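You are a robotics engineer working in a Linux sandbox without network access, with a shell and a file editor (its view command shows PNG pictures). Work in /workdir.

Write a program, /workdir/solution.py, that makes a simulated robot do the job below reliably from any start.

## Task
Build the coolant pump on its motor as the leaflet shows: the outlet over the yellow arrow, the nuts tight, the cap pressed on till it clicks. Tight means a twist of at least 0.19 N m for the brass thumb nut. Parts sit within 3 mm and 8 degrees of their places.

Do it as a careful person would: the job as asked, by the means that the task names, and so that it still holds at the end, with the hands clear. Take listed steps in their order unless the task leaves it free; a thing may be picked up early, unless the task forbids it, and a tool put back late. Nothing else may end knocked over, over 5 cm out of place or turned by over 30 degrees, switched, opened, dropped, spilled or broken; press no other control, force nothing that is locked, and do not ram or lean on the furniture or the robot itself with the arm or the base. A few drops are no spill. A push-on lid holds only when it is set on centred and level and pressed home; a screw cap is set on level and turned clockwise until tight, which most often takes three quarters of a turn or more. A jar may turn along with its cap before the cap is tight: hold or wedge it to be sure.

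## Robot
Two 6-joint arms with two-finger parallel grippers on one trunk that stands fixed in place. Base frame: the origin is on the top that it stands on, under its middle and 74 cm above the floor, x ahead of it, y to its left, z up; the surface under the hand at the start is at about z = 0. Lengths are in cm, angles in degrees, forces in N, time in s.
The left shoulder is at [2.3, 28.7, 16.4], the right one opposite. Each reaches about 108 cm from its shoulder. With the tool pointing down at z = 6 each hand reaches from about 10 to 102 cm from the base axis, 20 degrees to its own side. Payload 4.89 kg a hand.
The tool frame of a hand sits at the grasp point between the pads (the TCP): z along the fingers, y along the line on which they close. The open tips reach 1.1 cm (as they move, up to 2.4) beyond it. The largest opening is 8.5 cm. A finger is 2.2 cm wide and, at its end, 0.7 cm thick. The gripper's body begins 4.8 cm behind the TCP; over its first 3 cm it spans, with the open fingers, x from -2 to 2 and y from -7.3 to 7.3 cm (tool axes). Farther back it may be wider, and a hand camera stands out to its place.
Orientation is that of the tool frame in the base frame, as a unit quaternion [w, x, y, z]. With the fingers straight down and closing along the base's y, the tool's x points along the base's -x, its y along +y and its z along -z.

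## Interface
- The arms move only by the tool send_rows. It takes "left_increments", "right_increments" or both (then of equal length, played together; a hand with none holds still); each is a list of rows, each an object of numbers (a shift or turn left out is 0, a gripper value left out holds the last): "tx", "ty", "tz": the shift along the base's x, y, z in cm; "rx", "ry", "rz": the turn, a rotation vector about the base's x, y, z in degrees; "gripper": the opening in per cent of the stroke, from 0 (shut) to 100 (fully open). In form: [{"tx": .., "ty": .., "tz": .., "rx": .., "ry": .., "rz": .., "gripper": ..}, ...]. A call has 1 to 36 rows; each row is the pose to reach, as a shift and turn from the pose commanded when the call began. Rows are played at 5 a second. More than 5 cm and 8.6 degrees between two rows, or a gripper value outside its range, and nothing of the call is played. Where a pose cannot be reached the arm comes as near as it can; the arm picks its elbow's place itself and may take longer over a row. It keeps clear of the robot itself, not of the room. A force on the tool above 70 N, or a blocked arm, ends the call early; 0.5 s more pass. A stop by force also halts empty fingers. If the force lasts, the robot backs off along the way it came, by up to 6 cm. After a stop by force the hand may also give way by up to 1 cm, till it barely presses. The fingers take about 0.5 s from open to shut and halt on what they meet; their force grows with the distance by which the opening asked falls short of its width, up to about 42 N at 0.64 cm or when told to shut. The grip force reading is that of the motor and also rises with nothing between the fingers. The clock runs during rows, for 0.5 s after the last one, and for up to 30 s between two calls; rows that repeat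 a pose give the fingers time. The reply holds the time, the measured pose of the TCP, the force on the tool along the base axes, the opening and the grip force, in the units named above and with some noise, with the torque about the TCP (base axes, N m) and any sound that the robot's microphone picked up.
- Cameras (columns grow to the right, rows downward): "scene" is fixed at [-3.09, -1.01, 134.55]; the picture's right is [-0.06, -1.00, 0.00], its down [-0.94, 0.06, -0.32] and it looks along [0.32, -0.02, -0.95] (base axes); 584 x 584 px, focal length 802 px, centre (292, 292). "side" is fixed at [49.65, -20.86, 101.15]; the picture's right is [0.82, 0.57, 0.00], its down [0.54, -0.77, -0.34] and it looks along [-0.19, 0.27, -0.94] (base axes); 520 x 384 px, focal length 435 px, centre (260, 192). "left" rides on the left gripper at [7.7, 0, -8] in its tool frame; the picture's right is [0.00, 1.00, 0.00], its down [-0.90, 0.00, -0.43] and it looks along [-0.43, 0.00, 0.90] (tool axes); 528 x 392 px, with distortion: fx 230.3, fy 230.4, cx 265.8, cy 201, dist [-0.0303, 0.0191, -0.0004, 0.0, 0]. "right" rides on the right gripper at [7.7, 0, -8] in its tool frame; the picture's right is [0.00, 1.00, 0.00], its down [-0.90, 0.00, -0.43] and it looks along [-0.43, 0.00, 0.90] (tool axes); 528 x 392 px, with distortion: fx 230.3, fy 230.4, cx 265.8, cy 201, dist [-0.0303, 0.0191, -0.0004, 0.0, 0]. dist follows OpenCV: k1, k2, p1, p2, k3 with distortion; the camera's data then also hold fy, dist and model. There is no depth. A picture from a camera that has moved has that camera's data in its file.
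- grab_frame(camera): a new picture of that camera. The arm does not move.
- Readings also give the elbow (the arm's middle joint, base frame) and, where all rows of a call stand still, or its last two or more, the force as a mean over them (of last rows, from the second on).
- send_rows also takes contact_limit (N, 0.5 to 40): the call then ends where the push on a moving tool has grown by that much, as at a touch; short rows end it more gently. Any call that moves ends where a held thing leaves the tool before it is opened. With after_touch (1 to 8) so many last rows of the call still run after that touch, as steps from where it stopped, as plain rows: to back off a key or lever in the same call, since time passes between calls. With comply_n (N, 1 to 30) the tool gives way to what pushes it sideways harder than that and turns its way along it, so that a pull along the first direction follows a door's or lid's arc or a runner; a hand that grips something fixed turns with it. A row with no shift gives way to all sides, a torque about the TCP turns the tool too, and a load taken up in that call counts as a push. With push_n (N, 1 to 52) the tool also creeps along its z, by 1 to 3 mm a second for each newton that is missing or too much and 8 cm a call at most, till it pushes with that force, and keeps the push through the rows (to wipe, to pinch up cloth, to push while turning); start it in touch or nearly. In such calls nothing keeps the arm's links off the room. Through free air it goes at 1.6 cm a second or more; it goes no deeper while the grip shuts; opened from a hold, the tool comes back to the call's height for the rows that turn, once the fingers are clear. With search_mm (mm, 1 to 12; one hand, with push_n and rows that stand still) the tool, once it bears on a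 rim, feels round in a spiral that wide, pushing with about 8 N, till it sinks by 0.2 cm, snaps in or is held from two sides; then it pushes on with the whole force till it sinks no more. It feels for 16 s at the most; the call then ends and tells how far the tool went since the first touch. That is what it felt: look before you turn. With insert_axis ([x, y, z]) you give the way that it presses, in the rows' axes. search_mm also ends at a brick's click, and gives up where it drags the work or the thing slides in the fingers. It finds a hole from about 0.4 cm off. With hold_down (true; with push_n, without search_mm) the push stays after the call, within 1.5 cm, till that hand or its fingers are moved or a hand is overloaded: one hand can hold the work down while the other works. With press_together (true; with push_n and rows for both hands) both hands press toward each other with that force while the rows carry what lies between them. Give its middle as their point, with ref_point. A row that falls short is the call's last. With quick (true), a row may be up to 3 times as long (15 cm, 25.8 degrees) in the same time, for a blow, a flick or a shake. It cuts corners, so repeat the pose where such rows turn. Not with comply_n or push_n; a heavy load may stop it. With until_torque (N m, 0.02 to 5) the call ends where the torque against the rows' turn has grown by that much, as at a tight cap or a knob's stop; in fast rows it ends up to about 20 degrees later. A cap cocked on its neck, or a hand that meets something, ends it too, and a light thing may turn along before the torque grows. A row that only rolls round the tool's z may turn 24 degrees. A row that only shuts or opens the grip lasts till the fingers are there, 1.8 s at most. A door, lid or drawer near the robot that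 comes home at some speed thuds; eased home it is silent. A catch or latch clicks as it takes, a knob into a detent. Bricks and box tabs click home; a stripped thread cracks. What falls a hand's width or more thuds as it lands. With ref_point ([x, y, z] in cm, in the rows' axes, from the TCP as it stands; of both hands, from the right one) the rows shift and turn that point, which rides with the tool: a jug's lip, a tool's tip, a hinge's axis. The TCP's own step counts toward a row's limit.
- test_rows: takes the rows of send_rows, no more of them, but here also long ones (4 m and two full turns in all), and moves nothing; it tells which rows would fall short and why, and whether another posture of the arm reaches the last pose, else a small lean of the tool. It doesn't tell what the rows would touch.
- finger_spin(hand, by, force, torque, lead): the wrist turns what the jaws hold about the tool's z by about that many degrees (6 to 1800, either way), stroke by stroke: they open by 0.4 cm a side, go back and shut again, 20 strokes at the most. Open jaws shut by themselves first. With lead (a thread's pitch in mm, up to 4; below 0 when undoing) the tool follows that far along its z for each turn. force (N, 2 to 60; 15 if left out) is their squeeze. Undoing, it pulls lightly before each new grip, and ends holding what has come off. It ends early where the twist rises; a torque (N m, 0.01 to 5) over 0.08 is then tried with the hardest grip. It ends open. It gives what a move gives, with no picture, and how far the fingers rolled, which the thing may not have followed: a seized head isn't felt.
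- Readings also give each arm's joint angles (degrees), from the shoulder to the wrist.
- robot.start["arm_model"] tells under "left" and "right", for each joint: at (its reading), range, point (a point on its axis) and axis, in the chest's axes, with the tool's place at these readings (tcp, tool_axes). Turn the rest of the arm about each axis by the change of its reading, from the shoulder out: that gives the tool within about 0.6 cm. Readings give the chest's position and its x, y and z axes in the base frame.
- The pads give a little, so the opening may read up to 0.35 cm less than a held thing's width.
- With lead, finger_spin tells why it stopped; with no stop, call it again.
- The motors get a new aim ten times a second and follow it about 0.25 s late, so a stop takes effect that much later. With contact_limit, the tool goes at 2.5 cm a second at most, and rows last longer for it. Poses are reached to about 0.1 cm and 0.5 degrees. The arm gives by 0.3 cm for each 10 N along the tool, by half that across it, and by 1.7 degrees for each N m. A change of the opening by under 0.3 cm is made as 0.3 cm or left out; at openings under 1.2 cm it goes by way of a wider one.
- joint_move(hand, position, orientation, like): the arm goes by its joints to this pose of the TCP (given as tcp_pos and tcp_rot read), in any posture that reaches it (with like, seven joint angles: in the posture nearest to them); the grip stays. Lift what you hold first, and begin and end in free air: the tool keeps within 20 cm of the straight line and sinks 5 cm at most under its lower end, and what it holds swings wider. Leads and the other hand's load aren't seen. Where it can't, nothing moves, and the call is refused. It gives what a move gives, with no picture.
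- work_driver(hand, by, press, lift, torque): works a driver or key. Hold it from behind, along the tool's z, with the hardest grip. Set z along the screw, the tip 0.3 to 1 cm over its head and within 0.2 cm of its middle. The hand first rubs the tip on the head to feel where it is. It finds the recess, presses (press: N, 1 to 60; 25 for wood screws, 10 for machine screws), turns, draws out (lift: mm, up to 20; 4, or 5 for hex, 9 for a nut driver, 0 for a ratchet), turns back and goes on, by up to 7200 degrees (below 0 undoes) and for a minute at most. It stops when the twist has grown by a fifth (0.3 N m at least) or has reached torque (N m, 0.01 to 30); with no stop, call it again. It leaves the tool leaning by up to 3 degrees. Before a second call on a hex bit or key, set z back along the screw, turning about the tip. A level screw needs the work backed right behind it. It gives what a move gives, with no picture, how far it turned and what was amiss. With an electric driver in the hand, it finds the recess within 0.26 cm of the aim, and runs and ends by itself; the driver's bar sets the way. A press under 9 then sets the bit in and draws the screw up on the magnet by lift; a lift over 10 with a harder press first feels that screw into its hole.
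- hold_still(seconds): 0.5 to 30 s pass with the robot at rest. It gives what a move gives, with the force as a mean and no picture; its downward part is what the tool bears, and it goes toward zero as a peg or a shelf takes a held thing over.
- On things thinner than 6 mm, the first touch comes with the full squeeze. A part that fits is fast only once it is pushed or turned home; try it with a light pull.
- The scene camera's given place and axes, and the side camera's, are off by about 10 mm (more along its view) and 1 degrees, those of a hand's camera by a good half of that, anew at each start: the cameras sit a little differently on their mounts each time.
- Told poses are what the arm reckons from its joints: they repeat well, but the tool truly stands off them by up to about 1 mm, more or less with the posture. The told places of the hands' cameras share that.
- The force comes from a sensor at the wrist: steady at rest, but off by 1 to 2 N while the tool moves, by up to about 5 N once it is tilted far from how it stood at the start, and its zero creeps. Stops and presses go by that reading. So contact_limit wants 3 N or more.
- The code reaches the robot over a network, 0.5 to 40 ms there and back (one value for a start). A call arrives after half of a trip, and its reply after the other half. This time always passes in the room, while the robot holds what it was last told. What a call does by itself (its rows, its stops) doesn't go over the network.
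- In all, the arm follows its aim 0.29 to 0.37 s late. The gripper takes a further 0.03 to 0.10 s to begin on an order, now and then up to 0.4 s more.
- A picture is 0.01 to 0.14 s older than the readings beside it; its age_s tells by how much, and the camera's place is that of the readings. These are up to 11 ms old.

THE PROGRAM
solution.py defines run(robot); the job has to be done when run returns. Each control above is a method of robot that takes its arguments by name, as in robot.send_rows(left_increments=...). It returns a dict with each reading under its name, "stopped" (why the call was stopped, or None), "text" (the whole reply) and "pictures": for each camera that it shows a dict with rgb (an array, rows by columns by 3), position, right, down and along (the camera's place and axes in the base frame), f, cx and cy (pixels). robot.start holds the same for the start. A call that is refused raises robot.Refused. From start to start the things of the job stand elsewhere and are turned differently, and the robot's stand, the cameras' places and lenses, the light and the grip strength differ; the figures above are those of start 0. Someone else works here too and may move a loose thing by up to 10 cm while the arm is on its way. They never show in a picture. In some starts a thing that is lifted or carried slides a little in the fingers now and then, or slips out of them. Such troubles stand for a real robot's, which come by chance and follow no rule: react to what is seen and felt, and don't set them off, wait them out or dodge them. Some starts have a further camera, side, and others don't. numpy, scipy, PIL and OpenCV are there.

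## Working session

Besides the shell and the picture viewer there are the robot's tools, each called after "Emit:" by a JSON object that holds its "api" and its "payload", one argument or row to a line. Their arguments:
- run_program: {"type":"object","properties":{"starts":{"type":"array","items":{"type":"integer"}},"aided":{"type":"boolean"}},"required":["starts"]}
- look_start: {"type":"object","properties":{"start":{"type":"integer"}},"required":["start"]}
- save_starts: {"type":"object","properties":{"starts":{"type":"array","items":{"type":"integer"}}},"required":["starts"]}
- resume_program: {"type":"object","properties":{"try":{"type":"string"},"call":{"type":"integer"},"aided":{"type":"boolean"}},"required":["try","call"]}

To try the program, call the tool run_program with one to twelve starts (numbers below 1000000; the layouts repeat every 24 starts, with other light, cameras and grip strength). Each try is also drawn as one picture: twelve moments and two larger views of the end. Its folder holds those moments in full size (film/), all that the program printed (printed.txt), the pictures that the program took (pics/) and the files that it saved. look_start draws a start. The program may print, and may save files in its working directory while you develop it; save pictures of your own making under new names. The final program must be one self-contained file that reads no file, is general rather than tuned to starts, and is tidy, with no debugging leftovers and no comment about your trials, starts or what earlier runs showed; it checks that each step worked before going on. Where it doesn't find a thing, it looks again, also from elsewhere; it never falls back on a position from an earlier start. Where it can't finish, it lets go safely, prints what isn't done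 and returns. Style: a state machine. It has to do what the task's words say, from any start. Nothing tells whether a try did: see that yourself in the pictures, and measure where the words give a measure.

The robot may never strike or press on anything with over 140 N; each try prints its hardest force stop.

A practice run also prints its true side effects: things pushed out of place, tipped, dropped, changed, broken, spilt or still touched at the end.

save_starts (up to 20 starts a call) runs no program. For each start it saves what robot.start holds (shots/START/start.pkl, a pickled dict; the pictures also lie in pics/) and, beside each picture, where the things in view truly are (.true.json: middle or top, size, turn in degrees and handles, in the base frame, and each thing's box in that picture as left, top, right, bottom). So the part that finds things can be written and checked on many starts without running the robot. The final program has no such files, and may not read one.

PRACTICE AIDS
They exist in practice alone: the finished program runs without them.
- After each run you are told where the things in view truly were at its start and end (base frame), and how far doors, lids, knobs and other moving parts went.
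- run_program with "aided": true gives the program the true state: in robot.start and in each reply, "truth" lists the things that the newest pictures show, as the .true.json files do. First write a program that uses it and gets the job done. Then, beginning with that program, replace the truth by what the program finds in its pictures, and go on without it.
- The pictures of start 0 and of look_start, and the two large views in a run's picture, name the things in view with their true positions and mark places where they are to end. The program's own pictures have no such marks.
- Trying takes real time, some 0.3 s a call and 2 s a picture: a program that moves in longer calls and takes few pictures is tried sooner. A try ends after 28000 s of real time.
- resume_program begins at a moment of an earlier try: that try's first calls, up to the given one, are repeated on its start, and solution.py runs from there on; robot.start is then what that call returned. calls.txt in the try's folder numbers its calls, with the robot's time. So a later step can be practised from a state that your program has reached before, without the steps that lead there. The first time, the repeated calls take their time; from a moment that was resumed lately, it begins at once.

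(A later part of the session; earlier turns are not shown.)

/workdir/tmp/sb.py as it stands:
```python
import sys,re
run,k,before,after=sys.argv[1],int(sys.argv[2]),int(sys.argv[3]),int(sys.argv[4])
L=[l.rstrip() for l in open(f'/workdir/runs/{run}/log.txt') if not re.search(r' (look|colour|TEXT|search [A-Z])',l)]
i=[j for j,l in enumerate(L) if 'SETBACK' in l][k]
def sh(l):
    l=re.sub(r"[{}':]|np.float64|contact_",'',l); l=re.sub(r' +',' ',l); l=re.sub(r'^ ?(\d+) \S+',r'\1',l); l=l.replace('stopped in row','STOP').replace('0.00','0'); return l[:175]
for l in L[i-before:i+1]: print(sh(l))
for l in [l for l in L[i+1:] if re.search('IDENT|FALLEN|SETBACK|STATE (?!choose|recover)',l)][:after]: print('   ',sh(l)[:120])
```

Emit:
{"api": "run_program", "payload": {
  "starts": [56,57,58,59,61,62,63,64],
  "aided": true
}}

```text
start 56: the program ran to its end; ended at 964 s after 670 calls; force stops 0; side effects: none; picture: runs/035_start56/film.png
truly, at the start (base frame, cm): pump motor middle [23.2, -14.7, 8.9], turned 177.0 degrees; white rear casing middle [-3.9, -17.4, 2.1], turned -64.0 degrees; ceramic spindle middle [8.5, 5.7, 3.4], turned -45.0 degrees; carbon thrust ring middle [10.3, 1.1, 1.7], turned -45.0 degrees; carbon thrust ring middle [13.2, 4.0, 1.7], turned -45.0 degrees; green impeller middle [8.4, 19.0, 1.5], turned -33.0 degrees; red casing seal middle [16.3, -2.1, 1.6], turned -45.0 degrees; black front casing middle [32.5, -34.6, 2.3], turned -54.0 degrees; brass inlet strainer middle [7.9, -6.9, 1.1], turned 49.0 degrees; brass thumb nut middle [49.2, -52.6, 0.8], turned 177.0 degrees; brass thumb nut middle [39.0, -21.5, 0.8], turned -180.0 degrees; brass thumb nut middle [18.4, -24.6, 0.8], turned -35.0 degrees; orange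 inlet cap middle [54.7, -38.7, 0.9], turned -4.0 degrees; pump leaflet middle [48.2, -2.6, 13.3], turned -55.0 degrees; pump parts board middle [11.3, 2.8, 1.1], turned -45.0 degrees
truly, at the end (base frame, cm): pump motor middle [23.2, -14.9, 8.9], turned 176.0 degrees; white rear casing middle [22.6, -14.4, 11.5], turned -114.0 degrees; ceramic spindle middle [22.5, -14.4, 12.7], turned -108.0 degrees; carbon thrust ring middle [22.5, -14.4, 10.9], turned -162.0 degrees; green impeller middle [22.5, -14.4, 12.7], turned -7.0 degrees; black front casing middle [21.9, -15.5, 15.8], turned 176.0 degrees; brass inlet strainer middle [22.7, -14.4, 17.7], turned 72.0 degrees; brass thumb nut middle [26.7, -12.5, 16.8], turned -114.0 degrees; brass thumb nut middle [18.9, -11.9, 16.8], turned -158.0 degrees; brass thumb nut middle [22.3, -18.9, 16.8], turned -79.0 degrees; orange inlet cap middle [22.6, -14.4, 18.2], turned 37.0 degrees; pump leaflet middle [48.2, -2.6, 13.3], turned -55.0 degrees; pump parts board middle [11.3, 2.8, 1.1], turned -45.0 degrees
The pump is built.

start 57: the program ran to its end; ended at 918 s after 649 calls; force stops 0; side effects: none; picture: runs/035_start57/film.png
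truly, at the start (base frame, cm): pump motor middle [34.0, 19.8, 8.9], turned -179.0 degrees; white rear casing middle [13.5, 22.1, 2.1], turned 63.0 degrees; ceramic spindle middle [35.0, 43.0, 3.4], turned -90.0 degrees; carbon thrust ring middle [33.0, 38.5, 1.7], turned -90.0 degrees; carbon thrust ring middle [37.2, 38.5, 1.7], turned -90.0 degrees; green impeller middle [23.7, 51.6, 1.5], turned -175.0 degrees; red casing seal middle [35.0, 32.0, 1.6], turned -90.0 degrees; black front casing middle [18.4, -2.3, 2.3], turned -71.0 degrees; brass inlet strainer middle [43.1, 43.1, 1.1], turned -60.0 degrees; brass thumb nut middle [18.4, -13.6, 0.8], turned 28.0 degrees; brass thumb nut middle [47.7, 8.5, 0.8], turned 142.0 degrees; brass thumb nut middle [45.4, 13.1, 0.8], turned -89.0 degrees; orange inlet cap middle [29.5, 0.0, 0.9], turned 29.0 degrees; pump leaflet middle [61.8, 20.5, 13.3], turned -91.0 degrees
truly, at the end (base frame, cm): pump motor middle [34.4, 20.0, 8.9], turned 171.0 degrees; white rear casing middle [33.8, 20.7, 11.5], turned 9.0 degrees; red casing seal middle [33.8, 20.7, 13.3], turned -127.0 degrees; black front casing middle [33.1, 19.6, 15.8], turned 171.0 degrees; brass inlet strainer middle [33.9, 20.6, 17.7], turned -114.0 degrees; brass thumb nut middle [30.3, 23.4, 16.8], turned 56.0 degrees; brass thumb nut middle [33.2, 16.2, 16.8], turned 88.0 degrees; brass thumb nut middle [38.0, 22.3, 16.8], turned -92.0 degrees; orange inlet cap middle [33.9, 20.7, 18.2], turned 66.0 degrees; pump leaflet middle [61.8, 20.5, 13.3], turned -91.0 degrees; pump parts board middle [35.0, 39.0, 1.1], turned -90.0 degrees
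Setback: the left arm fell short.
Setback: no clear way for the right hand to [ -7. -26.  70.].
Setback: no clear way for the right hand to [ -7. -26.  70.].
The pump is built.

start 58: the program ran to its end; ended at 872 s after 616 calls; force stops 0; side effects: none; picture: runs/035_start58/film.png
truly, at the start (base frame, cm): pump motor middle [24.5, 25.9, 8.9], turned 88.0 degrees; white rear casing middle [12.6, 17.0, 2.1], turned 92.0 degrees; ceramic spindle middle [35.0, 43.0, 3.4], turned -90.0 degrees; carbon thrust ring middle [33.0, 38.5, 1.7], turned -90.0 degrees; carbon thrust ring middle [37.2, 38.5, 1.7], turned -90.0 degrees; green impeller middle [24.7, 12.8, 1.5], turned 166.0 degrees; red casing seal middle [35.0, 32.0, 1.6], turned -90.0 degrees; black front casing middle [19.1, -2.4, 2.3], turned -177.0 degrees; brass inlet strainer middle [41.2, 24.4, 1.1], turned 10.0 degrees; brass thumb nut middle [27.7, -1.8, 0.8], turned 93.0 degrees; brass thumb nut middle [28.6, 5.5, 0.8], turned -123.0 degrees; brass thumb nut middle [44.9, 1.2, 0.8], turned -49.0 degrees; orange inlet cap middle [30.8, -10.5, 0.9], turned -16.0 degrees; pump leaflet middle [60.6, 27.4, 13.3], turned -85.0 degrees; pump parts board middle [35.0, 39.0, 1.1], turned -90.0 degrees
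truly, at the end (base frame, cm): pump motor middle [24.5, 25.8, 8.9], turned 83.0 degrees; white rear casing middle [25.0, 26.4, 11.5], turned 84.0 degrees; carbon thrust ring middle [24.9, 26.4, 10.9], turned -179.0 degrees; green impeller middle [24.9, 26.4, 12.7], turned 158.0 degrees; red casing seal middle [25.0, 26.3, 13.3], turned -97.0 degrees; black front casing middle [24.0, 27.1, 15.8], turned 82.0 degrees; brass inlet strainer middle [25.0, 26.3, 17.7], turned 17.0 degrees; brass thumb nut middle [26.8, 22.2, 16.8], turned 94.0 degrees; brass thumb nut middle [27.8, 30.0, 16.8], turned -122.0 degrees; brass thumb nut middle [20.6, 26.9, 16.8], turned -66.0 degrees; orange inlet cap middle [25.1, 26.3, 18.2], turned -7.0 degrees; pump parts board middle [35.0, 39.0, 1.1], turned -90.0 degrees; pump leaflet middle [60.6, 27.4, 13.3], turned -85.0 degrees
The pump is built.

start 59: the program ran to its end; ended at 904 s after 632 calls; force stops 0; side effects: none; picture: runs/035_start59/film.png
truly, at the start (base frame, cm): pump motor middle [44.3, -20.5, 8.9], turned -79.0 degrees; white rear casing middle [28.3, 26.5, 2.1], turned 99.0 degrees; ceramic spindle middle [41.5, 19.9, 3.4], turned -75.0 degrees; carbon thrust ring middle [40.8, 15.1, 1.7], turned -75.0 degrees; carbon thrust ring middle [44.8, 16.2, 1.7], turned -75.0 degrees; green impeller middle [23.0, 8.0, 1.5], turned -6.0 degrees; red casing seal middle [44.4, 9.3, 1.6], turned -75.0 degrees; black front casing middle [44.2, -36.5, 2.3], turned -105.0 degrees; brass inlet strainer middle [29.9, 1.0, 1.1], turned 121.0 degrees; brass thumb nut middle [31.4, -6.6, 0.8], turned 178.0 degrees; brass thumb nut middle [28.8, -27.1, 0.8], turned -22.0 degrees; brass thumb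 nut middle [44.5, -6.3, 0.8], turned -115.0 degrees; orange inlet cap middle [21.8, -17.7, 0.9], turned -91.0 degrees; pump leaflet middle [62.5, 8.7, 13.3], turned -87.0 degrees; pump parts board middle [42.6, 16.1, 1.1], turned -75.0 degrees
truly, at the end (base frame, cm): pump motor middle [44.3, -20.5, 8.9], turned -79.0 degrees; white rear casing middle [44.0, -21.3, 11.5], turned 51.0 degrees; ceramic spindle middle [44.0, -21.3, 12.7], turned -111.0 degrees; carbon thrust ring middle [44.0, -21.4, 14.4], turned -106.0 degrees; carbon thrust ring middle [44.0, -21.3, 10.9], turned -43.0 degrees; green impeller middle [44.0, -21.3, 12.7], turned -58.0 degrees; red casing seal middle [44.0, -21.3, 13.3], turned -91.0 degrees; black front casing middle [45.1, -21.6, 15.8], turned -78.0 degrees; brass inlet strainer middle [43.9, -21.3, 17.7], turned 118.0 degrees; brass thumb nut middle [42.4, -25.5, 16.8], turned 137.0 degrees; brass thumb nut middle [40.9, -17.9, 16.8], turned -15.0 degrees; brass thumb nut middle [48.3, -20.3, 16.8], turned -178.0 degrees; orange inlet cap middle [43.9, -21.2, 18.2], turned -139.0 degrees; pump leaflet middle [62.5, 8.7, 13.3], turned -87.0 degrees
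The pump is built.

start 61: the program ran to its end; ended at 851 s after 584 calls; force stops 0; side effects: pump nut1 is still touched; picture: runs/035_start61/film.png
truly, at the start (base frame, cm): pump motor middle [21.7, 12.1, 8.9], turned -32.0 degrees; white rear casing middle [43.9, 29.0, 2.1], turned -146.0 degrees; ceramic spindle middle [30.1, 35.8, 3.4], turned -91.0 degrees; carbon thrust ring middle [28.0, 31.4, 1.7], turned -91.0 degrees; carbon thrust ring middle [32.2, 31.3, 1.7], turned -91.0 degrees; green impeller middle [17.7, 32.1, 1.5], turned -3.0 degrees; red casing seal middle [29.8, 24.8, 1.6], turned -91.0 degrees; black front casing middle [22.7, -13.8, 2.3], turned 29.0 degrees; brass inlet strainer middle [34.9, 16.9, 1.1], turned 156.0 degrees; brass thumb nut middle [45.6, 7.9, 0.8], turned 86.0 degrees; brass thumb nut middle [36.0, 0.2, 0.8], turned 50.0 degrees; brass thumb nut middle [38.4, 5.7, 0.8], turned -18.0 degrees; orange inlet cap middle [37.0, -28.2, 0.9], turned 92.0 degrees; pump leaflet middle [62.5, -1.7, 13.3], turned -91.0 degrees; pump parts board middle [30.0, 31.8, 1.1], turned -91.0 degrees
truly, at the end (base frame, cm): pump motor middle [21.7, 11.8, 8.9], turned -29.0 degrees; white rear casing middle [22.1, 11.1, 11.5], turned -131.0 degrees; ceramic spindle middle [22.1, 11.1, 12.7], turned -89.0 degrees; carbon thrust ring middle [22.1, 11.1, 14.4], turned -104.0 degrees; carbon thrust ring middle [22.1, 11.1, 10.9], turned -170.0 degrees; green impeller middle [22.1, 11.1, 12.7], turned -14.0 degrees; red casing seal middle [22.1, 11.1, 13.3], turned -89.0 degrees; black front casing middle [23.2, 11.8, 15.8], turned -29.0 degrees; brass inlet strainer middle [34.9, 16.9, 1.1], turned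 156.0 degrees; brass thumb nut middle [24.3, 7.3, 16.8], turned 93.0 degrees; brass thumb nut middle [24.2, 15.0, 16.8], turned 19.0 degrees; brass thumb nut middle [17.5, 11.1, 16.8], turned 4.0 degrees; orange inlet cap middle [37.0, -28.2, 0.9], turned 92.0 degrees; pump parts board middle [30.0, 31.8, 1.1], turned -91.0 degrees; pump leaflet middle [62.5, -1.7, 13.3], turned -91.0 degrees
Setback: the impeller is not between the fingers.
Setback: the left arm fell short.
Setback: the left arm fell short.
Setback: the left arm fell short.
Setback: the left arm fell short.
Setback: the left arm fell short.
Setback: the left arm fell short.
Setback: the left arm fell short.
Setback: the left arm fell short.
Setback: the left arm fell short.
Not done: the thumb nut 1 is not made fast.
Not done: the thumb nut 3 is not made fast.
Not done: the strainer is not fitted.
Not done: the cap is not fitted.

start 62: the program ran to its end; ended at 947 s after 695 calls; force stops 0; side effects: none; picture: runs/035_start62/film.png
truly, at the start (base frame, cm): pump motor middle [7.1, -14.6, 8.9], turned 146.0 degrees; white rear casing middle [42.9, -29.9, 2.1], turned 68.0 degrees; ceramic spindle middle [27.7, 15.9, 3.4], turned -102.0 degrees; carbon thrust ring middle [24.9, 11.9, 1.7], turned -102.0 degrees; carbon thrust ring middle [29.0, 11.0, 1.7], turned -102.0 degrees; green impeller middle [27.8, -20.1, 1.5], turned 99.0 degrees; red casing seal middle [25.5, 5.1, 1.6], turned -102.0 degrees; black front casing middle [18.2, -31.8, 2.3], turned 148.0 degrees; brass inlet strainer middle [40.5, 22.8, 1.1], turned -24.0 degrees; brass thumb nut middle [34.8, -15.0, 0.8], turned -44.0 degrees; brass thumb nut middle [35.9, -36.5, 0.8], turned 76.0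 degrees; brass thumb nut middle [36.1, -3.3, 0.8], turned -105.0 degrees; orange inlet cap middle [26.8, -44.0, 0.9], turned 166.0 degrees; pump parts board middle [26.9, 11.9, 1.1], turned -102.0 degrees; pump leaflet middle [63.2, -25.0, 13.3], turned -80.0 degrees
truly, at the end (base frame, cm): pump motor middle [6.9, -14.5, 8.9], turned 127.0 degrees; white rear casing middle [6.9, -13.7, 11.5], turned 45.0 degrees; carbon thrust ring middle [6.9, -13.6, 14.4], turned 172.0 degrees; carbon thrust ring middle [6.9, -13.7, 10.9], turned -131.0 degrees; green impeller middle [6.9, -13.6, 12.7], turned 119.0 degrees; red casing seal middle [6.9, -13.8, 13.3], turned -160.0 degrees; black front casing middle [5.6, -14.0, 15.8], turned 127.0 degrees; brass inlet strainer middle [6.9, -13.8, 17.7], turned 25.0 degrees; brass thumb nut middle [11.1, -15.5, 16.8], turned -93.0 degrees; brass thumb nut middle [3.4, -16.5, 16.8], turned 4.0 degrees; brass thumb nut middle [6.4, -9.3, 16.8], turned -173.0 degrees; orange inlet cap middle [6.9, -13.8, 18.2], turned -172.0 degrees
The pump is built.

start 63: the program ran to its end; ended at 1045 s after 761 calls; force stops 0; side effects: none; picture: runs/035_start63/film.png
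truly, at the start (base frame, cm): pump motor middle [16.7, 4.5, 8.9], turned 85.0 degrees; white rear casing middle [18.1, -8.2, 2.1], turned -28.0 degrees; ceramic spindle middle [36.7, 16.5, 3.4], turned -81.0 degrees; carbon thrust ring middle [35.4, 11.8, 1.7], turned -81.0 degrees; carbon thrust ring middle [39.5, 12.4, 1.7], turned -81.0 degrees; green impeller middle [21.1, 28.6, 1.5], turned 12.0 degrees; red casing seal middle [38.3, 5.7, 1.6], turned -81.0 degrees; black front casing middle [41.2, -9.4, 2.3], turned 33.0 degrees; brass inlet strainer middle [54.7, 32.7, 1.1], turned 43.0 degrees; brass thumb nut middle [30.5, -5.0, 0.8], turned 14.0 degrees; brass thumb nut middle [45.0, -23.2, 0.8], turned -120.0 degrees; brass thumb nut middle [47.6, 10.0, 0.8], turned 104.0 degrees; orange inlet cap middle [35.4, -21.5, 0.9], turned 175.0 degrees; pump leaflet middle [63.0, -11.3, 13.3], turned -86.0 degrees; pump parts board middle [37.3, 12.6, 1.1], turned -81.0 degrees
truly, at the end (base frame, cm): pump motor middle [16.8, 4.5, 8.9], turned 87.0 degrees; white rear casing middle [17.4, 5.2, 11.5], turned 14.0 degrees; green impeller middle [17.4, 5.3, 12.7], turned -47.0 degrees; red casing seal middle [17.4, 5.2, 13.3], turned -45.0 degrees; black front casing middle [16.2, 5.8, 15.8], turned 88.0 degrees; brass inlet strainer middle [17.3, 5.2, 17.7], turned 11.0 degrees; brass thumb nut middle [19.8, 8.9, 16.8], turned 30.0 degrees; brass thumb nut middle [19.4, 1.1, 16.8], turned -78.0 degrees; brass thumb nut middle [12.8, 5.3, 16.8], turned 92.0 degrees; orange inlet cap middle [17.3, 5.2, 18.2], turned -134.0 degrees; pump parts board middle [37.3, 12.6, 1.1], turned -81.0 degrees
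Setback: the pump is not where it was.
Setback: the thumb nut 1 is not between the fingers.
Setback: stopped in row 4 (right hand): the held thing left the tool; the commanded pose is now the measured one.
The pump is built.

start 64: the program ran to its end; ended at 1226 s after 1017 calls; force stops 0; side effects: none; picture: runs/035_start64/film.png
truly, at the start (base frame, cm): pump motor middle [25.6, -9.0, 8.9], turned 39.0 degrees; white rear casing middle [8.9, -11.7, 2.1], turned -36.0 degrees; ceramic spindle middle [12.6, 9.3, 3.4], turned -44.0 degrees; carbon thrust ring middle [14.5, 4.8, 1.7], turned -44.0 degrees; carbon thrust ring middle [17.4, 7.8, 1.7], turned -44.0 degrees; green impeller middle [14.5, -5.8, 1.5], turned 178.0 degrees; red casing seal middle [20.6, 1.7, 1.6], turned -44.0 degrees; black front casing middle [34.7, -23.7, 2.3], turned -120.0 degrees; brass inlet strainer middle [27.2, 8.8, 1.1], turned 70.0 degrees; brass thumb nut middle [38.4, -6.6, 0.8], turned -9.0 degrees; brass thumb nut middle [64.8, -21.5, 0.8], turned -50.0 degrees; brass thumb nut middle [35.9, -35.8, 0.8], turned -151.0 degrees; orange inlet cap middle [51.0, -21.0, 0.9], turned -169.0 degrees; pump leaflet middle [52.3, 3.0, 13.3], turned -45.0 degrees
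truly, at the end (base frame, cm): pump motor middle [25.7, -8.9, 8.9], turned 38.0 degrees; white rear casing middle [26.5, -9.0, 11.5], turned -74.0 degrees; green impeller middle [26.4, -9.0, 12.7], turned 119.0 degrees; red casing seal middle [26.5, -9.0, 13.3], turned -37.0 degrees; black front casing middle [26.3, -7.6, 15.8], turned 38.0 degrees; brass inlet strainer middle [26.4, -8.9, 17.7], turned 31.0 degrees; brass thumb nut middle [30.9, -8.3, 16.8], turned -6.0 degrees; brass thumb nut middle [24.8, -13.1, 16.8], turned -35.0 degrees; brass thumb nut middle [23.7, -5.4, 16.8], turned -151.0 degrees; orange inlet cap middle [26.5, -8.9, 18.2], turned 156.0 degrees; pump leaflet middle [52.3, 3.0, 13.3], turned -45.0 degrees; pump parts board middle [15.5, 6.6, 1.1], turned -44.0 degrees
Setback: stopped in row 4 (right hand): the held thing left the tool; the commanded pose is now the measured one.
Setback: the front casing does not go in.
Setback: the front casing does not go in.
Setback: the front casing does not go in.
The pump is built.
```

```bash
cd /workdir; grep 'note hold\|note tight' runs/035_start61/log.txt | cut -c1-60 | head; python3 tmp/sb.py 035_start61 1 5 0;  python3 tmp/sb.py 035_start61 2 3 0; python3 tmp/sb.py 035_start61 3 3 0; grep 'out of reach' runs/035_start61/log.txt | sed 's/.*(row/(row/' | cut -c1-90 | head -4; echo; python3 tmp/sb.py 035_start57 0 5 0;  grep 'out of reach' runs/035_start57/log.txt | sed 's/.*(row/(row/' | cut -c1-90; python3 tmp/sb.py 035_start57 1 5 6 | cut -c1-150
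```

```text
 489  714.8   note hold thumb nut 1 1.80 thumb nut 2
 514  753.7   note tight thumb nut 1 1 0
 530  775.5   note tight thumb nut 3 2 0
 534  782.5   note hold thumb nut 2 1.80 thumb nut 1
 561  826.0   note tight thumb nut 2 3 0
571 > l 8 tx -0.54, ty 0.36, rz -38.0 until_torque (0.32) [23.69 6.22 18.93] F [-1.00 0.60 -0.50] Tz -0.29 w 2.38 g 43.10 STOP 4 (left hand) the torque grew by the amount
572 > l 0 hold_still seconds 0.5 [23.70 6.22 18.93] F [-0.10 0.60 -0.20] Tz -0.24 w 2.38 g 42.50
573 > l 1 tx -0.09, ty 0.06, rz -6.0 [23.60 6.29 18.89] F [-2.10 0.80 -0.10] Tz 0.38 w 2.42 g 42.60
574 > l 1 gripper 38.82 [23.60 6.29 18.89] F [-0.70 0.30 -0.40] Tz -0.05 w 3.28 g 0
575 > l 2 tz 4.0 [23.58 6.28 20.52] F [-1.10 0 -0.70] Tz -0.08 w 3.28 g 0.10 left hand out of reach, approached as far as the arm can row 1 (row 1 the arm would meet the other
575 SETBACK the left arm fell short | true 34.90 16.90 z[0.0, 2.1] yaw 156 tilt 0
575 SETBACK the left arm fell short | true 34.90 16.90 z[0.0, 2.1] yaw 156 tilt 0
575 STATE recover strainer left real 1926
576 > l 2 tz 2.68 [23.59 6.28 20.52] F [-1.00 0.20 -0.40] Tz -0.08 w 3.28 g 0 left hand out of reach, approached as far as the arm can row 1 (row 1 the arm would meet the othe
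576 SETBACK the left arm fell short | true 34.90 16.90 z[0.0, 2.1] yaw 156 tilt 0
576 SETBACK the left arm fell short | true 34.90 16.90 z[0.0, 2.1] yaw 156 tilt 0
576 STATE recover strainer left real 1929
577 > l 2 tz 2.68 [23.59 6.28 20.52] F [-1.00 0.10 -0.70] Tz -0.06 w 3.28 g 0.10 left hand out of reach, approached as far as the arm can row 1 (row 1 the arm would meet the o
577 SETBACK the left arm fell short | true 34.90 16.90 z[0.0, 2.1] yaw 156 tilt 0
(row 1: the arm would meet the other arm; short by 0.4 cm and 0.0 degrees)
(row 1: the arm would meet the other arm; short by 1.3 cm and 0.0 degrees)
(row 1: the arm would meet the other arm; short by 1.3 cm and 0.0 degrees)
(row 1: the arm would meet the other arm; short by 1.3 cm and 0.0 degrees)

496 note tight thumb nut 3 2 0
496 STATE choose strainer right real 1765
496 STATE tighten strainer right real 1765
497 > l 1 gripper 42.35 [39.44 21.69 18.69] F [-0.10 2.70 1.00] Tz 0.33 w 3.60 g 0.10
498 > l 3 tx 3.85, ty -1.4, tz 2.87 [41.19 21.03 20.03] F [-0.50 2.70 1.00] Tz 0.31 w 3.60 g 0 left hand out of reach, approached as far as the arm can row 2 (row 2 the arm wo
498 SETBACK the left arm fell short | true 43.10 43.10 z[0.0, 2.1] yaw -60 tilt 0
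(row 2: the arm would meet the other arm; short by 1.0 cm and 0.0 degrees)
499 test right hand would fall short row 2, 3, 4, 5, 6, 7, 8, 9, 10, 11, 12, 13, 14, 15, 16, 17, 18, 19, 20, 21, 22, 23, 24 (row 2 the arm would meet 
500 test right hand would fall short row 2, 3, 4, 5, 6, 7, 8, 9, 10, 11, 12, 13, 14, 15, 16, 17, 18, 19, 20, 21, 22, 23, 24 (row 2 the arm would meet 
501 test right hand would fall short row 2, 3, 4, 5, 6, 7, 8, 9, 10, 11, 12, 13, 14, 15, 16, 17, 18, 19, 20, 21, 22, 23, 24 (row 2 the arm would meet 
502 test right hand would fall short row 2, 3, 4, 5, 6, 7, 8, 9, 10, 11, 12, 13, 14, 15, 16, 17, 18, 19, 20, 21, 22, 23, 24 (row 2 the arm would meet 
503 test right hand would fall short row 2, 3, 4, 5, 6, 7, 8, 9, 10, 11, 12, 13, 14, 15, 16, 17, 18, 19, 20, 21, 22, 23, 24, 25 (row 2 the arm would m
503 SETBACK no clear way for the right hand to [ -7. -26. 70.] | true 43.10 43.10 z[0.0, 2.1] yaw -60 tilt 0
    503 STATE search strainer right real 1775
    503 STATE tighten strainer right real 1775
    508 SETBACK no clear way for the right hand to [ -7. -26. 70.] | true 43.10 43.10 z[0.0, 2.1] yaw -60 tilt 0
    508 STATE search strainer right real 1780
    511 STATE tighten strainer right real 1784
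    548 STATE tighten strainer left real 1979
```

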